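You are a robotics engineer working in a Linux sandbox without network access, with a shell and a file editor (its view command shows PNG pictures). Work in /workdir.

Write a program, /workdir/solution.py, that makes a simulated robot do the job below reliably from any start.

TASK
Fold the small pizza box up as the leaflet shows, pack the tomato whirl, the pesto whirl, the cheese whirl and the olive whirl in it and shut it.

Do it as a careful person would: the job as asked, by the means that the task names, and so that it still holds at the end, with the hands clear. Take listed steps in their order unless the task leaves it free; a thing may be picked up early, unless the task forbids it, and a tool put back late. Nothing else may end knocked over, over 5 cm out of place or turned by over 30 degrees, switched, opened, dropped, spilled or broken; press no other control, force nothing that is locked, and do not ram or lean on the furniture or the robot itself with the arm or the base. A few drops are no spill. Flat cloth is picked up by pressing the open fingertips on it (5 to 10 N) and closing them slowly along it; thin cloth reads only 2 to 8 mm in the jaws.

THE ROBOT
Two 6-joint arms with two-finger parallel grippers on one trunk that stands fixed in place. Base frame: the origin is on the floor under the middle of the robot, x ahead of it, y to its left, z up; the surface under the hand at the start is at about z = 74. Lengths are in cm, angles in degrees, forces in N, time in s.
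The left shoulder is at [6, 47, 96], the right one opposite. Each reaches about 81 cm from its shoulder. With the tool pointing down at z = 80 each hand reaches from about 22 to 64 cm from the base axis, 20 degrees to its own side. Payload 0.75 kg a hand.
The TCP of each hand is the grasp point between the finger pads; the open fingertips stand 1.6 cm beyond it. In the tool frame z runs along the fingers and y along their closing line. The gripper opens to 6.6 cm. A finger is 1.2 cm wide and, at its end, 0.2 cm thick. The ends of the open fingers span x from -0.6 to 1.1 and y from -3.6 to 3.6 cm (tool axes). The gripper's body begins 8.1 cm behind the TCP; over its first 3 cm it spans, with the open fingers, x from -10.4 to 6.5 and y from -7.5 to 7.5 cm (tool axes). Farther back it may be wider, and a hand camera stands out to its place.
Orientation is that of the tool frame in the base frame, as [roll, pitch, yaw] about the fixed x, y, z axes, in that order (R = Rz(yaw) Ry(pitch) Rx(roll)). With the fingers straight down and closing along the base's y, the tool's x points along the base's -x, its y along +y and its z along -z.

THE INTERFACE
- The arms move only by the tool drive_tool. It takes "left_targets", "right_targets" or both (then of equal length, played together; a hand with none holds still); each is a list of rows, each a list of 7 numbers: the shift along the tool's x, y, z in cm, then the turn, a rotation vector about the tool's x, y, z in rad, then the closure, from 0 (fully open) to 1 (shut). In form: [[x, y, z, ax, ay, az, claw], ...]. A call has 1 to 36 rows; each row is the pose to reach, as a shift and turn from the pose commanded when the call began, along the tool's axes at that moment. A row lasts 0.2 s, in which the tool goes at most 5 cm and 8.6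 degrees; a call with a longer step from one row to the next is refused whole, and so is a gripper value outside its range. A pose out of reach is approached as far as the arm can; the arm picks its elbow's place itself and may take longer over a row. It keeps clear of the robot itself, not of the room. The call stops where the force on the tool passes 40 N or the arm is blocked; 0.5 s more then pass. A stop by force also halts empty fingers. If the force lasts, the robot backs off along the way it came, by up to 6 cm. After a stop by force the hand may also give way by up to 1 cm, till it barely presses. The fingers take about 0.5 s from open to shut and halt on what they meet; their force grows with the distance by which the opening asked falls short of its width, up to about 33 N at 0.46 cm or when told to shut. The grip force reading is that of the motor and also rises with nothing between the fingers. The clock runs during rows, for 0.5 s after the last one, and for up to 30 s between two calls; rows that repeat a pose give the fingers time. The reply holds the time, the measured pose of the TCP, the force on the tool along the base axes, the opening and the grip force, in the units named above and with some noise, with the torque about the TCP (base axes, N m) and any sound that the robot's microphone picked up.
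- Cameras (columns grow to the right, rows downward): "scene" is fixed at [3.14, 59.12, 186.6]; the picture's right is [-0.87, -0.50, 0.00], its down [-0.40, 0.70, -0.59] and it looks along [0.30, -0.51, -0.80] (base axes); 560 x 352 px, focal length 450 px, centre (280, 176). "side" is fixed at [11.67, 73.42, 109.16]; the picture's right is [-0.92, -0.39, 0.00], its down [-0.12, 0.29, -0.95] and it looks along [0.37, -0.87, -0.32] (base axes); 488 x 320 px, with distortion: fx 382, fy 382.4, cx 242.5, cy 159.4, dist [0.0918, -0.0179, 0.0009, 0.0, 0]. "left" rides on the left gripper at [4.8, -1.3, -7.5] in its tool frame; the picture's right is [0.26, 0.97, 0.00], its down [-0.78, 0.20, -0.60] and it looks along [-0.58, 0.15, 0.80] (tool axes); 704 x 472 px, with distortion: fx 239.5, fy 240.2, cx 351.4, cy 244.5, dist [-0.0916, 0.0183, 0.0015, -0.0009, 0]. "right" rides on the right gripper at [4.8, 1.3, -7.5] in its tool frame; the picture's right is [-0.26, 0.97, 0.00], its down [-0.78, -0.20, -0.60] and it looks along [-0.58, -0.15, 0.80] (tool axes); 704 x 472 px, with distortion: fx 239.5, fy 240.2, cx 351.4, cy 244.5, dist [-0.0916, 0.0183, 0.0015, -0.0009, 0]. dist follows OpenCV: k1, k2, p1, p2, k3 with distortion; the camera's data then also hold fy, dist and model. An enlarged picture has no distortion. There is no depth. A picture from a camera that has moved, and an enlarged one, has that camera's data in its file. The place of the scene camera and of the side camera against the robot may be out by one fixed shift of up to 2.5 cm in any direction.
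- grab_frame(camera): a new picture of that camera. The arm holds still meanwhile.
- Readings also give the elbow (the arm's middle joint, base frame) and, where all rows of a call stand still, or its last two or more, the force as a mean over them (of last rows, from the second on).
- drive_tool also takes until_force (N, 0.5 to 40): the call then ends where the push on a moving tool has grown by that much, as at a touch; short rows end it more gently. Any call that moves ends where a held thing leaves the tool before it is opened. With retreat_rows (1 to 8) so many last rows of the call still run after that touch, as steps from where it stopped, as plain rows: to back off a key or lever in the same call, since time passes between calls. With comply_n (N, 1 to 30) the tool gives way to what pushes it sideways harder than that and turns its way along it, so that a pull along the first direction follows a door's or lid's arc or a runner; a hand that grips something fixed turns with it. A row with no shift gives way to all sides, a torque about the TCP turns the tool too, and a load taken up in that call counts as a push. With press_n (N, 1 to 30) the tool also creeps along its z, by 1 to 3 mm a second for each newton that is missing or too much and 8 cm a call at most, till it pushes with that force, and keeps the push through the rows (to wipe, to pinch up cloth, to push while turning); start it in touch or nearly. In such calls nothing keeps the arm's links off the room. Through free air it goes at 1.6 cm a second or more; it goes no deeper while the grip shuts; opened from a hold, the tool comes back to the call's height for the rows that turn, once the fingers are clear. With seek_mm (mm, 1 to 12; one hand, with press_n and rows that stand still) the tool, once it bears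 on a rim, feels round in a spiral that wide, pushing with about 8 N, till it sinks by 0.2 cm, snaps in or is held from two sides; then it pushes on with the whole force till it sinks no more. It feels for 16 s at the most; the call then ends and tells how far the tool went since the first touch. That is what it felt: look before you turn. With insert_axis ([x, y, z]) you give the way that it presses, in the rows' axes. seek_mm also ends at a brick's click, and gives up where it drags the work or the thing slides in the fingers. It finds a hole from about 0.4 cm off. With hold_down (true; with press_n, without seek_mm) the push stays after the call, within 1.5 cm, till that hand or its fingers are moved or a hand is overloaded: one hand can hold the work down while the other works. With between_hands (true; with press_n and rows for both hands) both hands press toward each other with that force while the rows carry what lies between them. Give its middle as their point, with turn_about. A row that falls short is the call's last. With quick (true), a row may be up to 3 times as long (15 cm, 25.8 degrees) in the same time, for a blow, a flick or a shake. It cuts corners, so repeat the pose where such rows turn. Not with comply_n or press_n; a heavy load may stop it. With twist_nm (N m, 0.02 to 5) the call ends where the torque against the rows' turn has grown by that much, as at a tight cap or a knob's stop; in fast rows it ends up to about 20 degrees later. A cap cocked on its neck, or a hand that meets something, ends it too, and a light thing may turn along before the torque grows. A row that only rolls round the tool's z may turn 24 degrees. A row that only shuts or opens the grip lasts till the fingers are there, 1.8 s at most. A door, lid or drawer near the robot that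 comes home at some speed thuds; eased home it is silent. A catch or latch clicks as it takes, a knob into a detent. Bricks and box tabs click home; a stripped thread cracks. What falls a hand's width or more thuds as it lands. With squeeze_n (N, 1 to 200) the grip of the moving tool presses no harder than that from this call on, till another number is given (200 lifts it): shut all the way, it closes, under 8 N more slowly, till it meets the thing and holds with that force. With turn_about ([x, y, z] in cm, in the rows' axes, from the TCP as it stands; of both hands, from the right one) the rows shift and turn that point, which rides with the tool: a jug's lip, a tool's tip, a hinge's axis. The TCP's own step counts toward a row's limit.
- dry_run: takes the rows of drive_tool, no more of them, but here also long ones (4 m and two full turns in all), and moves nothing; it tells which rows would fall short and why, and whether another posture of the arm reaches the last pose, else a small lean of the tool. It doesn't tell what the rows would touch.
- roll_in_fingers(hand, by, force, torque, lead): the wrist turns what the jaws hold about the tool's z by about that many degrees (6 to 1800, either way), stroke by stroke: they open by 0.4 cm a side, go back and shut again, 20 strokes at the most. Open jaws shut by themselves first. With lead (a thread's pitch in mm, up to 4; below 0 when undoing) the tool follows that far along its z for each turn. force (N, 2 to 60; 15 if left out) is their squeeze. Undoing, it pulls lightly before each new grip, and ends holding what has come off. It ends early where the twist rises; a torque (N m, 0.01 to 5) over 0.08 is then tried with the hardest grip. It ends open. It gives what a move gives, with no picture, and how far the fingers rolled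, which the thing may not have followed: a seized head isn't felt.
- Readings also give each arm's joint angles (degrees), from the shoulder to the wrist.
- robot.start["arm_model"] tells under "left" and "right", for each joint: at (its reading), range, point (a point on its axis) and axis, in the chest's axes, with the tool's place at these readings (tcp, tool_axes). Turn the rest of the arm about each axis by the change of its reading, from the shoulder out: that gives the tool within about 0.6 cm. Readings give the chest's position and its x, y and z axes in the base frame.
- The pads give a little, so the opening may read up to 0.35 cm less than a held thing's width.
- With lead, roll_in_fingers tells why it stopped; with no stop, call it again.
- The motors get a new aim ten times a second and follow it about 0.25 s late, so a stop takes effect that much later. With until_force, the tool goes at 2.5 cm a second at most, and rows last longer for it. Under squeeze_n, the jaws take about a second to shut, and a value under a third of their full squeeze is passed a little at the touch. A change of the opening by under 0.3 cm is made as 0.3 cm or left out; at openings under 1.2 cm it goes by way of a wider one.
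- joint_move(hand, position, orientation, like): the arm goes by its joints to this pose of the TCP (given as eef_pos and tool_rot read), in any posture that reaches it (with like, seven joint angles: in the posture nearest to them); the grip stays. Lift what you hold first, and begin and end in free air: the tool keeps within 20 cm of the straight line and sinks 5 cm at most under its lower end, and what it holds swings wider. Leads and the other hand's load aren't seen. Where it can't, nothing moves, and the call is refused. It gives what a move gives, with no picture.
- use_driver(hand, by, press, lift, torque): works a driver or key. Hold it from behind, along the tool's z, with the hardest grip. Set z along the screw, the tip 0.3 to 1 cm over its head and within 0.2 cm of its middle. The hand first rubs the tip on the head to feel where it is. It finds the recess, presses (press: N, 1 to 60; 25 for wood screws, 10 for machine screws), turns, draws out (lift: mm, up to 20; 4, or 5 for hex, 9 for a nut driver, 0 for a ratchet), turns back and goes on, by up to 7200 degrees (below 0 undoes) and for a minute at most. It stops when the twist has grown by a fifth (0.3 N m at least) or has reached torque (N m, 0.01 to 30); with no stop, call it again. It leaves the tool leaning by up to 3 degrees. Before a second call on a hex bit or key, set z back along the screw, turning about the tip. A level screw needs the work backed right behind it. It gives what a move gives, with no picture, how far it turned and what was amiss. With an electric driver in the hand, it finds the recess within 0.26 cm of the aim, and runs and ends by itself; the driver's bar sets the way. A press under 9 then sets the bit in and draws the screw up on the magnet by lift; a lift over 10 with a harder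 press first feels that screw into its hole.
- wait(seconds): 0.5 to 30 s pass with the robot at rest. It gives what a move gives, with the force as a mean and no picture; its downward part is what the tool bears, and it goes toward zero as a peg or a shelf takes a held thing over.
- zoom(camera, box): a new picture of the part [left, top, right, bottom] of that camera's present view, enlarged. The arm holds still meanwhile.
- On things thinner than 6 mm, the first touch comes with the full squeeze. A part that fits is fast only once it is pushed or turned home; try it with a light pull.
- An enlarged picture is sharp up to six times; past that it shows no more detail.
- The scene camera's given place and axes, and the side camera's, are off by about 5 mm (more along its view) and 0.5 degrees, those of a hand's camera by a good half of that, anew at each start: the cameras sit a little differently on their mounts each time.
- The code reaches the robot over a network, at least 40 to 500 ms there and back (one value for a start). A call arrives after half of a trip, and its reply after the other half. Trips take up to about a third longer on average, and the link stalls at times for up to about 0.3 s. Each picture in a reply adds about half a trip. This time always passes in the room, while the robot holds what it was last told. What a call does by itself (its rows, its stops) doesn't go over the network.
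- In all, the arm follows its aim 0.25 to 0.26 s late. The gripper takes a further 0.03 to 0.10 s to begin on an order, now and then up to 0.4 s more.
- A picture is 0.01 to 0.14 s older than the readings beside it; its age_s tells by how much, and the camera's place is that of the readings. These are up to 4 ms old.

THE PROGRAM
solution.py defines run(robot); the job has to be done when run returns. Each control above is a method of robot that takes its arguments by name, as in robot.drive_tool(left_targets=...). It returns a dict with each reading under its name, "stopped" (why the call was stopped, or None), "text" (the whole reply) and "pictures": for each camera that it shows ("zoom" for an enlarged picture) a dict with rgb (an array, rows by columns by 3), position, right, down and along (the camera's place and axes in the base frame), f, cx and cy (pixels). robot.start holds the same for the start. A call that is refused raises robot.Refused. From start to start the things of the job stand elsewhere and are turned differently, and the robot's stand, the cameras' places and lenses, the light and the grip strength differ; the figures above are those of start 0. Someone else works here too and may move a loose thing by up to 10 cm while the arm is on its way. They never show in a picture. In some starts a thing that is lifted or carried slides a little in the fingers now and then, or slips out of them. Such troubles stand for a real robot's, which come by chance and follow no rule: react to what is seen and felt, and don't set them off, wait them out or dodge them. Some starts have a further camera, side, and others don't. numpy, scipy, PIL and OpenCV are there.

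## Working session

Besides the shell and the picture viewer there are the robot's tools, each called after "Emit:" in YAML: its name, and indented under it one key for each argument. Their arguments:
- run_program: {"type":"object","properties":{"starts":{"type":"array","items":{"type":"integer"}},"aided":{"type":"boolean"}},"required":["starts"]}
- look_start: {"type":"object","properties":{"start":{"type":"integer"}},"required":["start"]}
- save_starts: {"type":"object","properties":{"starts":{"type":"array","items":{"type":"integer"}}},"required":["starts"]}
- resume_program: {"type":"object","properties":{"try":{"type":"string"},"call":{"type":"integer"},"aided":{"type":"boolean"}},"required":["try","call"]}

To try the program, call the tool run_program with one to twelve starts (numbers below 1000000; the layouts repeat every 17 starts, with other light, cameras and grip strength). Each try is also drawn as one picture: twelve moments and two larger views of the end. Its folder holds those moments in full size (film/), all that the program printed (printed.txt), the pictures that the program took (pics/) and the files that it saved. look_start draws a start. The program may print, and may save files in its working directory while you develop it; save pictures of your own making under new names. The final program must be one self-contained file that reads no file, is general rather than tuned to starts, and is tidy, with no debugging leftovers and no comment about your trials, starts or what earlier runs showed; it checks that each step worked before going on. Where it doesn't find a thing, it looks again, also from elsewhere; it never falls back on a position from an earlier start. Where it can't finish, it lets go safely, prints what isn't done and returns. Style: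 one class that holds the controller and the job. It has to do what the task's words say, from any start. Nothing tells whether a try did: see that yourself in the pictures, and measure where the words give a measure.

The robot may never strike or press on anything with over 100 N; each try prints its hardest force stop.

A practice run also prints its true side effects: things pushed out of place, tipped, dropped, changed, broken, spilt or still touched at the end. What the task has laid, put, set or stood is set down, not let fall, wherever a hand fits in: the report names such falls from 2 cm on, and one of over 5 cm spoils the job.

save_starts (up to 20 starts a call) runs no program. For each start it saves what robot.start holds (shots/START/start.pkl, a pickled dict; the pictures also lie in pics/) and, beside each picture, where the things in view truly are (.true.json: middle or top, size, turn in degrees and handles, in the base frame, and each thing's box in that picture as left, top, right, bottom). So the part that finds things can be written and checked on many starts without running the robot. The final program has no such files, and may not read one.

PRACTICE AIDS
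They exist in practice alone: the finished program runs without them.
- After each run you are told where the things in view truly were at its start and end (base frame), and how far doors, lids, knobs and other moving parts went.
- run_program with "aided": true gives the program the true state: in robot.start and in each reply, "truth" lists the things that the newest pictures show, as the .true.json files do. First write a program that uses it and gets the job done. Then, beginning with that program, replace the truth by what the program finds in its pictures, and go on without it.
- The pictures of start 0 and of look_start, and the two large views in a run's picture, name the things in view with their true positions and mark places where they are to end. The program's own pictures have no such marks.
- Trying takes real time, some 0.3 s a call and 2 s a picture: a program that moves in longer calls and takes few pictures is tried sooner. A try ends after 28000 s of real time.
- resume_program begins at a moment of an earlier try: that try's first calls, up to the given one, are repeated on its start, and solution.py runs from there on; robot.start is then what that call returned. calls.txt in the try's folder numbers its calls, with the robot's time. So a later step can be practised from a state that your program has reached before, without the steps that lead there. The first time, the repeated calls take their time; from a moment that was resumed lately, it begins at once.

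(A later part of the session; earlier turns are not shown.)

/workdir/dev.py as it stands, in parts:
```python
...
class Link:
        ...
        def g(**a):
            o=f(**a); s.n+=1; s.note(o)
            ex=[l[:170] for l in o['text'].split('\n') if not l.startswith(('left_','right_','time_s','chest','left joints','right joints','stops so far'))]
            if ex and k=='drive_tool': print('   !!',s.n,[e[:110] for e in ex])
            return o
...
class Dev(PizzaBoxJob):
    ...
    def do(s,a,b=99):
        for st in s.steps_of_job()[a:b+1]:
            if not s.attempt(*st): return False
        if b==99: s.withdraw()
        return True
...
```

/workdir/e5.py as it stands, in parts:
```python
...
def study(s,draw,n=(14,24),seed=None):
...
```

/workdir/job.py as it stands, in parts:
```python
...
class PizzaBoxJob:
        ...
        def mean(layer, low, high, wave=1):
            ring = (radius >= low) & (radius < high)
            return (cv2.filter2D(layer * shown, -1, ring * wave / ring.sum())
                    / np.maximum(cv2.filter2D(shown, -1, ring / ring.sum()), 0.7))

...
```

```bash
cd /workdir && cat > an.py <<'E'
import sys,json,glob,numpy as np
np.set_printoptions(suppress=True,precision=2,linewidth=200)
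R=[]
for run in sys.argv[1:]:
  for f in sorted(glob.glob(f'runs/{run}_start*/study.jsonl')):
    for l in open(f):
        r=json.loads(l)
        if 'err' in r: continue
        r['start']=int(f.split('start')[1].split('/')[0]); r['p']=''.join(w[0] for w in r['panel'].split()); r['s']=float(r['ang']>8); R.append(r)
R=[r for r in R if r['r00']<2]
if __name__=='__main__':
  P=['rs','ls','rw','lw']
  for st in sorted({r['start'] for r in R}):
    print(st,'  '.join(f"{p} {sum(r['s'] for r in R if r['start']==st and r['p']==p):2.0f}/{sum(1 for r in R if r['start']==st and r['p']==p):2d}" for p in P),' yaw',np.percentile([r['byaw'] for r in R if r['start']==st],[0,50,100]).round())
  print(np.histogram([r['ang'] for r in R],[-1,1,3,5,8,11,20])[0])
  for k in R[0]:
    if not isinstance(R[0][k],(int,float)) or k in('ang','w','g','rest','s','start'): continue
    x=np.array([r[k] for r in R]); y=np.array([r['s'] for r in R]); u=np.unique(x)
    if len(u)==1: continue
    if len(u)<=8: print(f'{k:6s}',' '.join(f'{v:g}:{y[x==v].mean():.2f}' for v in u))
    else:
        q=np.percentile(x,[0,20,40,60,80,100]); print(f'{k:6s}',' '.join(f'[{a:.2f}]{y[(x>=a)&(x<=b)].mean():.2f}' for a,b in zip(q,q[1:])))
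E
python3 an.py 092
```

```text
28 rs  9/14  ls  8/14  rw  9/18  lw  8/15  yaw [183. 191. 194.]
33 rs  9/13  ls 11/14  rw  0/ 4  lw  8/24  yaw [150. 155. 172.]
35 rs  8/13  ls 11/14  rw  3/ 4  lw 15/24  yaw [156. 160. 179.]
37 rs  0/ 0  ls  6/14  rw 18/23  lw  1/24  yaw [208. 222. 235.]
39 rs  8/13  ls 11/14  rw  6/11  lw  9/24  yaw [154. 164. 175.]
41 rs 10/11  ls 14/14  rw 16/22  lw 17/24  yaw [174. 183. 189.]
42 rs  7/13  ls 12/14  rw  7/15  lw  9/24  yaw [152. 162. 174.]
43 rs  9/12  ls  9/14  rw 16/24  lw 13/24  yaw [170. 176. 186.]
44 rs 10/13  ls 12/14  rw 11/16  lw 11/24  yaw [161. 169. 182.]
48 rs  0/ 0  ls  0/ 0  rw  0/ 0  lw  6/13  yaw [144. 150. 156.]
[186  52   0   0 125 222]
pre    [0.10]0.60 [0.34]0.65 [0.58]0.62 [0.78]0.59 [0.98]0.50
skim   [0.85]0.60 [0.89]0.57 [0.93]0.60 [0.97]0.57 [1.01]0.62
r0     [-3.80]0.55 [-3.31]0.62 [-2.76]0.73 [-2.26]0.62 [-1.68]0.46
ap     0:0.60 1.5:0.56 3:0.62
v1     [0.40]0.56 [0.52]0.48 [0.68]0.63 [0.88]0.64 [1.14]0.65
wait   0:0.58 2:0.62 4:0.58
d      -3:0.62 -2:0.62 -1:0.71 0:0.75 1:0.52 2:0.36
n      1:0.53 2:0.63 3:0.56 5:0.66
close  [0.60]0.50 [0.78]0.56 [0.93]0.67 [1.08]0.59 [1.23]0.65
v2     [0.40]0.62 [0.59]0.62 [0.86]0.71 [1.24]0.58 [1.89]0.44
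press  [10.01]0.57 [11.41]0.62 [13.12]0.59 [15.10]0.58 [17.10]0.61
sq     [4.03]0.52 [5.48]0.51 [7.38]0.67 [9.74]0.64 [12.41]0.62
ok     0:0.00 1:0.61
lift   [-0.12]0.56 [0.02]0.62 [0.12]0.62 [0.18]0.60 [0.24]0.56
w0     [6.43]0.49 [6.53]0.59 [6.56]0.59 [6.58]0.61 [6.60]0.62
r00    [-0.70]0.59 [0.10]0.58 [0.20]0.63 [0.30]0.67 [0.60]0.54
m1     [0.00]0.53 [0.00]0.57 [0.30]0.64 [0.51]0.69 [0.75]0.49
m2     [-0.30]0.37 [0.00]0.54 [0.00]0.66 [0.10]0.78 [0.21]0.67
byaw   [144.35]0.60 [159.57]0.56 [168.71]0.61 [176.96]0.71 [186.72]0.49
```

```bash
cd /workdir && cat runs/092_start*/study.jsonl | grep err | sed 's/\[.*//' | sort | uniq -c; cat > an2.py <<'E'
from an import *
def feats(r):
    lo=r['r0']-r['ap']; a=np.linspace(lo,r['r0'],int(round(r['ap']/r['v1']))+1); b=[r['r0']]
    while b[-1]<6: b.append(min(6,b[-1]+(r['v2'] if b[-1]<1.5 else max(r['v2'],1.5))))
    t=np.r_[a,[r['r0']]*r['wait'],b[1:]]; k0=max(len(a)-1+r['d'],0); sh=np.clip((np.arange(len(t))-k0+1)/r['n'],0,1)*r['close']
    t=t+np.arange(len(t))*1e-4
    at=lambda x:np.interp(x,np.r_[t[0]-1e-3,t],np.r_[0,sh])
    return at
for r in R:
    at=feats(r); r['c35']=at(-3.5); r['c3']=at(-3); r['c2']=at(-2); r['c1']=at(-1); r['c0']=at(0)
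    for a in(-4,-3.5,-3,-2.5):
        for b in(-2,-1.5,-1,-.5,0,1): r[f'd{a}_{b}']=at(b)-at(a)
y=np.array([r['s'] for r in R]); ok=np.array([r['ok'] for r in R])>0
for k in R[0]:
    if k[0]=='d' and '_' in k or k in('c35','c3','c2','c1','c0'):
        x=np.array([r[k] for r in R]); q=[0,.01,.3,.6,.9,1.5]; print(f'{k:10s} corr {np.corrcoef(x[ok],y[ok])[0,1]:.2f}',' '.join(f'[{a:.2f}]{y[ok&(x>=a)&(x<b)].mean():.2f}({(ok&(x>=a)&(x<b)).sum()})' for a,b in zip(q,q[1:])))
E
python3 an2.py 092 2>/dev/null
```

```text
     24 {"err": "the left hand was stopped"}
     49 {"err": "the right hand is held back"}
     80 {"err": "the right hand was stopped"}
c35        corr 0.03 [0.00]0.58(376) [0.01]0.83(47) [0.30]0.75(40) [0.60]0.52(54) [0.90]0.62(53)
c3         corr 0.11 [0.00]0.53(277) [0.01]0.77(60) [0.30]0.72(64) [0.60]0.56(75) [0.90]0.71(94)
c2         corr 0.22 [0.00]0.39(134) [0.01]0.58(38) [0.30]0.76(63) [0.60]0.62(146) [0.90]0.71(189)
c1         corr 0.26 [0.00]0.12(16) [0.01]0.15(26) [0.30]0.57(60) [0.60]0.61(196) [0.90]0.69(272)
c0         corr 0.24 [0.00]0.00(5) [0.01]0.00(11) [0.30]0.37(35) [0.60]0.58(215) [0.90]0.69(304)
d-4_-2     corr 0.21 [0.00]0.41(173) [0.01]0.61(56) [0.30]0.74(102) [0.60]0.72(108) [0.90]0.68(131)
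d-4_-1.5   corr 0.23 [0.00]0.34(107) [0.01]0.49(43) [0.30]0.68(95) [0.60]0.73(146) [0.90]0.66(179)
d-4_-1     corr 0.19 [0.00]0.38(55) [0.01]0.30(40) [0.30]0.61(98) [0.60]0.69(163) [0.90]0.66(214)
d-4_-0.5   corr 0.18 [0.00]0.40(48) [0.01]0.30(33) [0.30]0.61(84) [0.60]0.65(173) [0.90]0.66(232)
d-4_0      corr 0.15 [0.00]0.43(44) [0.01]0.29(24) [0.30]0.55(76) [0.60]0.64(180) [0.90]0.66(246)
d-4_1      corr 0.13 [0.00]0.46(41) [0.01]0.33(21) [0.30]0.53(58) [0.60]0.63(182) [0.90]0.65(268)
d-3.5_-2   corr 0.22 [0.00]0.43(209) [0.01]0.67(78) [0.30]0.77(97) [0.60]0.68(87) [0.90]0.73(99)
d-3.5_-1.5 corr 0.23 [0.00]0.38(143) [0.01]0.58(60) [0.30]0.72(98) [0.60]0.69(127) [0.90]0.70(142)
d-3.5_-1   corr 0.18 [0.00]0.43(91) [0.01]0.46(56) [0.30]0.64(100) [0.60]0.66(146) [0.90]0.69(177)
d-3.5_-0.5 corr 0.17 [0.00]0.44(84) [0.01]0.44(45) [0.30]0.65(92) [0.60]0.63(155) [0.90]0.69(194)
d-3.5_0    corr 0.14 [0.00]0.46(80) [0.01]0.47(36) [0.30]0.61(85) [0.60]0.62(163) [0.90]0.68(206)
d-3.5_1    corr 0.11 [0.00]0.48(77) [0.01]0.48(31) [0.30]0.64(70) [0.60]0.60(163) [0.90]0.67(229)
d-3_-2     corr 0.15 [0.00]0.48(266) [0.01]0.74(117) [0.30]0.72(76) [0.60]0.71(56) [0.90]0.69(55)
d-3_-1.5   corr 0.15 [0.00]0.47(200) [0.01]0.67(85) [0.30]0.73(96) [0.60]0.67(101) [0.90]0.67(88)
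d-3_-1     corr 0.09 [0.00]0.53(148) [0.01]0.56(73) [0.30]0.69(105) [0.60]0.62(125) [0.90]0.66(119)
d-3_-0.5   corr 0.07 [0.00]0.54(141) [0.01]0.58(62) [0.30]0.68(92) [0.60]0.60(141) [0.90]0.65(134)
d-3_0      corr 0.05 [0.00]0.55(137) [0.01]0.62(50) [0.30]0.63(86) [0.60]0.61(150) [0.90]0.65(147)
d-3_1      corr 0.02 [0.00]0.57(134) [0.01]0.63(41) [0.30]0.65(78) [0.60]0.58(149) [0.90]0.64(168)
d-2.5_-2   corr 0.11 [0.00]0.53(329) [0.01]0.71(167) [0.30]0.75(32) [0.60]0.74(19) [0.90]0.70(23)
d-2.5_-1.5 corr 0.10 [0.00]0.53(263) [0.01]0.67(123) [0.30]0.71(79) [0.60]0.69(54) [0.90]0.65(51)
d-2.5_-1   corr 0.04 [0.00]0.59(211) [0.01]0.60(100) [0.30]0.64(104) [0.60]0.61(80) [0.90]0.63(75)
d-2.5_-0.5 corr 0.02 [0.00]0.60(204) [0.01]0.61(87) [0.30]0.63(97) [0.60]0.60(94) [0.90]0.62(88)
d-2.5_0    corr -0.01 [0.00]0.61(200) [0.01]0.63(76) [0.30]0.59(90) [0.60]0.61(105) [0.90]0.61(99)
d-2.5_1    corr -0.03 [0.00]0.62(197) [0.01]0.67(64) [0.30]0.59(82) [0.60]0.58(109) [0.90]0.60(118)
```

```bash
cd /workdir && cat > an3.py <<'E'
import io,contextlib
with contextlib.redirect_stdout(io.StringIO()):
    from an2 import *
R=[r for r in R if r['ok']]
def show(name,f):
    S=[r for r in R if f(r)]; print(f"{name:40s} {np.mean([r['s'] for r in S]):.2f} ({len(S)})",' '.join(f"{p} {np.mean([r['s'] for r in S if r['p']==p]):.2f}" for p in('rs','ls','rw','lw')))
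    return S
for a,b in((-3.8,-3.2),(-3.2,-2.7),(-2.7,-2.2),(-2.2,-1.7),(-1.7,-1.2)):
    show(f'static r0 {a}',lambda r:a<=r['r0']<b and r['wait']>=2 and r['d']>=0 and r['d']+r['n']<=r['wait']+2)
good=lambda r:r['d-4_-1.5']>.3 and r['c1']>.5
show('good',good)
for k,qs in dict(sq=[4,5.5,7.5,10,13,16],pre=[.1,.3,.5,.7,.9,1.2],press=[10,12,14,16,19],close=[.6,.8,1,1.2,1.4],v2=[.4,.6,.9,1.3,2,3],c35=[0,.01,.3,.6,2],c3=[0,.01,.3,.6,2],skim=[.85,.9,.95,1,1.05]).items():
    for a,b in zip(qs,qs[1:]): show(f' good {k} {a}',lambda r:good(r) and a<=r[k]<b)
for r in R: r['hd']=r['hs'][0]-r['hs'][1]
for st in sorted({r['start'] for r in R}):
    print(st,'  '.join(f"{p} {sum(r['s'] for r in R if r['start']==st and r['p']==p and good(r)):2.0f}/{sum(1 for r in R if r['start']==st and r['p']==p and good(r)):2d}" for p in('rs','ls','rw','lw')))
E
python3 an3.py 092 2>/dev/null; python3 -c "import sklearn" 
```

```text
static r0 -3.8                           0.57 (23) rs 1.00 ls 0.56 rw 0.75 lw 0.44
static r0 -3.2                           0.68 (22) rs 1.00 ls 1.00 rw 0.67 lw 0.20
static r0 -2.7                           0.79 (28) rs 1.00 ls 0.91 rw 0.57 lw 0.67
static r0 -2.2                           0.61 (28) rs 1.00 ls 0.67 rw 0.50 lw 0.50
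static r0 -1.7                           0.27 (22) rs 0.00 ls 0.75 rw 0.17 lw 0.22
good                                     0.69 (407) rs 0.92 ls 0.82 rw 0.70 lw 0.52
 good sq 4                               0.53 (86) rs 0.81 ls 0.85 rw 0.47 lw 0.34
 good sq 5.5                             0.59 (87) rs 0.91 ls 0.77 rw 0.50 lw 0.41
 good sq 7.5                             0.77 (84) rs 0.89 ls 0.86 rw 0.78 lw 0.67
 good sq 10                              0.82 (98) rs 1.00 ls 0.82 rw 0.81 lw 0.71
 good sq 13                              0.77 (52) rs 1.00 ls 0.77 rw 1.00 lw 0.53
 good pre 0.1                            0.67 (67) rs 0.83 ls 0.85 rw 0.73 lw 0.48
 good pre 0.3                            0.69 (71) rs 1.00 ls 0.69 rw 0.69 lw 0.57
 good pre 0.5                            0.78 (77) rs 0.90 ls 0.89 rw 0.84 lw 0.58
 good pre 0.7                            0.74 (81) rs 0.94 ls 0.88 rw 0.70 lw 0.54
 good pre 0.9                            0.61 (111) rs 0.92 ls 0.78 rw 0.56 lw 0.48
 good press 10                           0.62 (118) rs 0.88 ls 0.60 rw 0.76 lw 0.44
 good press 12                           0.69 (80) rs 1.00 ls 0.84 rw 0.53 lw 0.52
 good press 14                           0.72 (97) rs 0.93 ls 0.86 rw 0.74 lw 0.50
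 good press 16                           0.75 (112) rs 0.89 ls 0.95 rw 0.70 lw 0.63
 good close 0.6                          0.69 (77) rs 1.00 ls 0.86 rw 0.75 lw 0.45
 good close 0.8                          0.69 (114) rs 0.96 ls 0.88 rw 0.55 lw 0.46
 good close 1                            0.70 (115) rs 0.88 ls 0.82 rw 0.67 lw 0.56
 good close 1.2                          0.69 (101) rs 0.80 ls 0.68 rw 0.82 lw 0.59
 good v2 0.4                             0.67 (96) rs 0.93 ls 0.89 rw 0.74 lw 0.41
 good v2 0.6                             0.74 (94) rs 0.89 ls 0.83 rw 0.89 lw 0.52
 good v2 0.9                             0.82 (79) rs 0.92 ls 0.84 rw 0.86 lw 0.72
 good v2 1.3                             0.66 (76) rs 0.91 ls 0.69 rw 0.53 lw 0.63
 good v2 2                               0.53 (62) rs 1.00 ls 0.78 rw 0.44 lw 0.39
 good c35 0                              0.68 (272) rs 0.91 ls 0.83 rw 0.67 lw 0.47
 good c35 0.01                           0.81 (43) rs 1.00 ls 1.00 rw 0.71 lw 0.74
 good c35 0.3                            0.75 (36) rs 1.00 ls 0.78 rw 0.89 lw 0.57
 good c35 0.6                            0.62 (56) rs 0.88 ls 0.57 rw 0.75 lw 0.48
 good c3 0                               0.64 (180) rs 0.91 ls 0.85 rw 0.50 lw 0.46
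 good c3 0.01                            0.82 (49) rs 1.00 ls 1.00 rw 0.90 lw 0.67
 good c3 0.3                             0.72 (60) rs 0.90 ls 0.85 rw 1.00 lw 0.48
 good c3 0.6                             0.70 (118) rs 0.93 ls 0.67 rw 0.81 lw 0.56
 good skim 0.85                          0.73 (116) rs 0.93 ls 0.92 rw 0.77 lw 0.53
 good skim 0.9                           0.66 (88) rs 0.94 ls 0.68 rw 0.61 lw 0.52
 good skim 0.95                          0.68 (100) rs 0.92 ls 0.78 rw 0.75 lw 0.51
 good skim 1                             0.69 (103) rs 0.90 ls 0.86 rw 0.63 lw 0.52
28 rs  8/ 9  ls  6/ 7  rw  6/15  lw  6/11
33 rs  7/ 7  ls  7/10  rw  0/ 2  lw  7/15
35 rs  8/11  ls  9/10  rw  2/ 2  lw 15/18
37 rs  0/ 0  ls  6/12  rw 15/16  lw  1/16
39 rs  6/ 6  ls  7/ 8  rw  5/ 7  lw  5/15
41 rs  9/10  ls 11/11  rw 16/20  lw 14/20
42 rs  6/ 6  ls  9/10  rw  5/12  lw  9/19
43 rs  8/ 8  ls  5/ 7  rw 13/15  lw 11/20
44 rs  7/ 7  ls 11/12  rw  9/12  lw  8/13
48 rs  0/ 0  ls  0/ 0  rw  0/ 0  lw  5/ 8Traceback (most recent call last):
  File "<string>", line 1, in <module>
    import sklearn
ModuleNotFoundError: No module named 'sklearn'
```

```bash
cd /workdir && cat >> e5.py <<'E'
def draw2(g):
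    U=g.uniform; L=lambda a,b:float(np.exp(U(np.log(a),np.log(b)))); v=U(.6,1.4); n=int(g.integers(2,7))
    return dict(pre=U(.25,.85),skim=U(.82,1.0),r0=U(-4.8,-3),ap=float(g.choice([0,1.5])),v1=v,wait=0,d=0,n=n,close=U(.9,1.5),v2=v,press=U(14,21),sq=L(8,24),yaw=U(-4,4),lean=U(-6,6))
E
cat > solution.py <<'E'
import sys
sys.path.insert(0,'/workdir')
from e5 import *
@guard
def run(robot):
    d=Dev(robot); d.do(0,1); study(d,draw2,n=(0,36))
E
python3 -c "import e5; print(e5.draw2(e5.np.random.default_rng(0)))"
```

```text
{'pre': 0.2745841143617168, 'skim': 0.8229749743951352, 'r0': -3.33611356943951, 'ap': 0.0, 'v1': 1.1095693498571633, 'wait': 0, 'd': 0, 'n': 4, 'close': 1.447653346366633, 'v2': 1.1095693498571633, 'press': 18.24645043037026, 'sq': 17.82987512344879, 'yaw': 0.34899993172338295, 'lean': 5.220869085453218}
```

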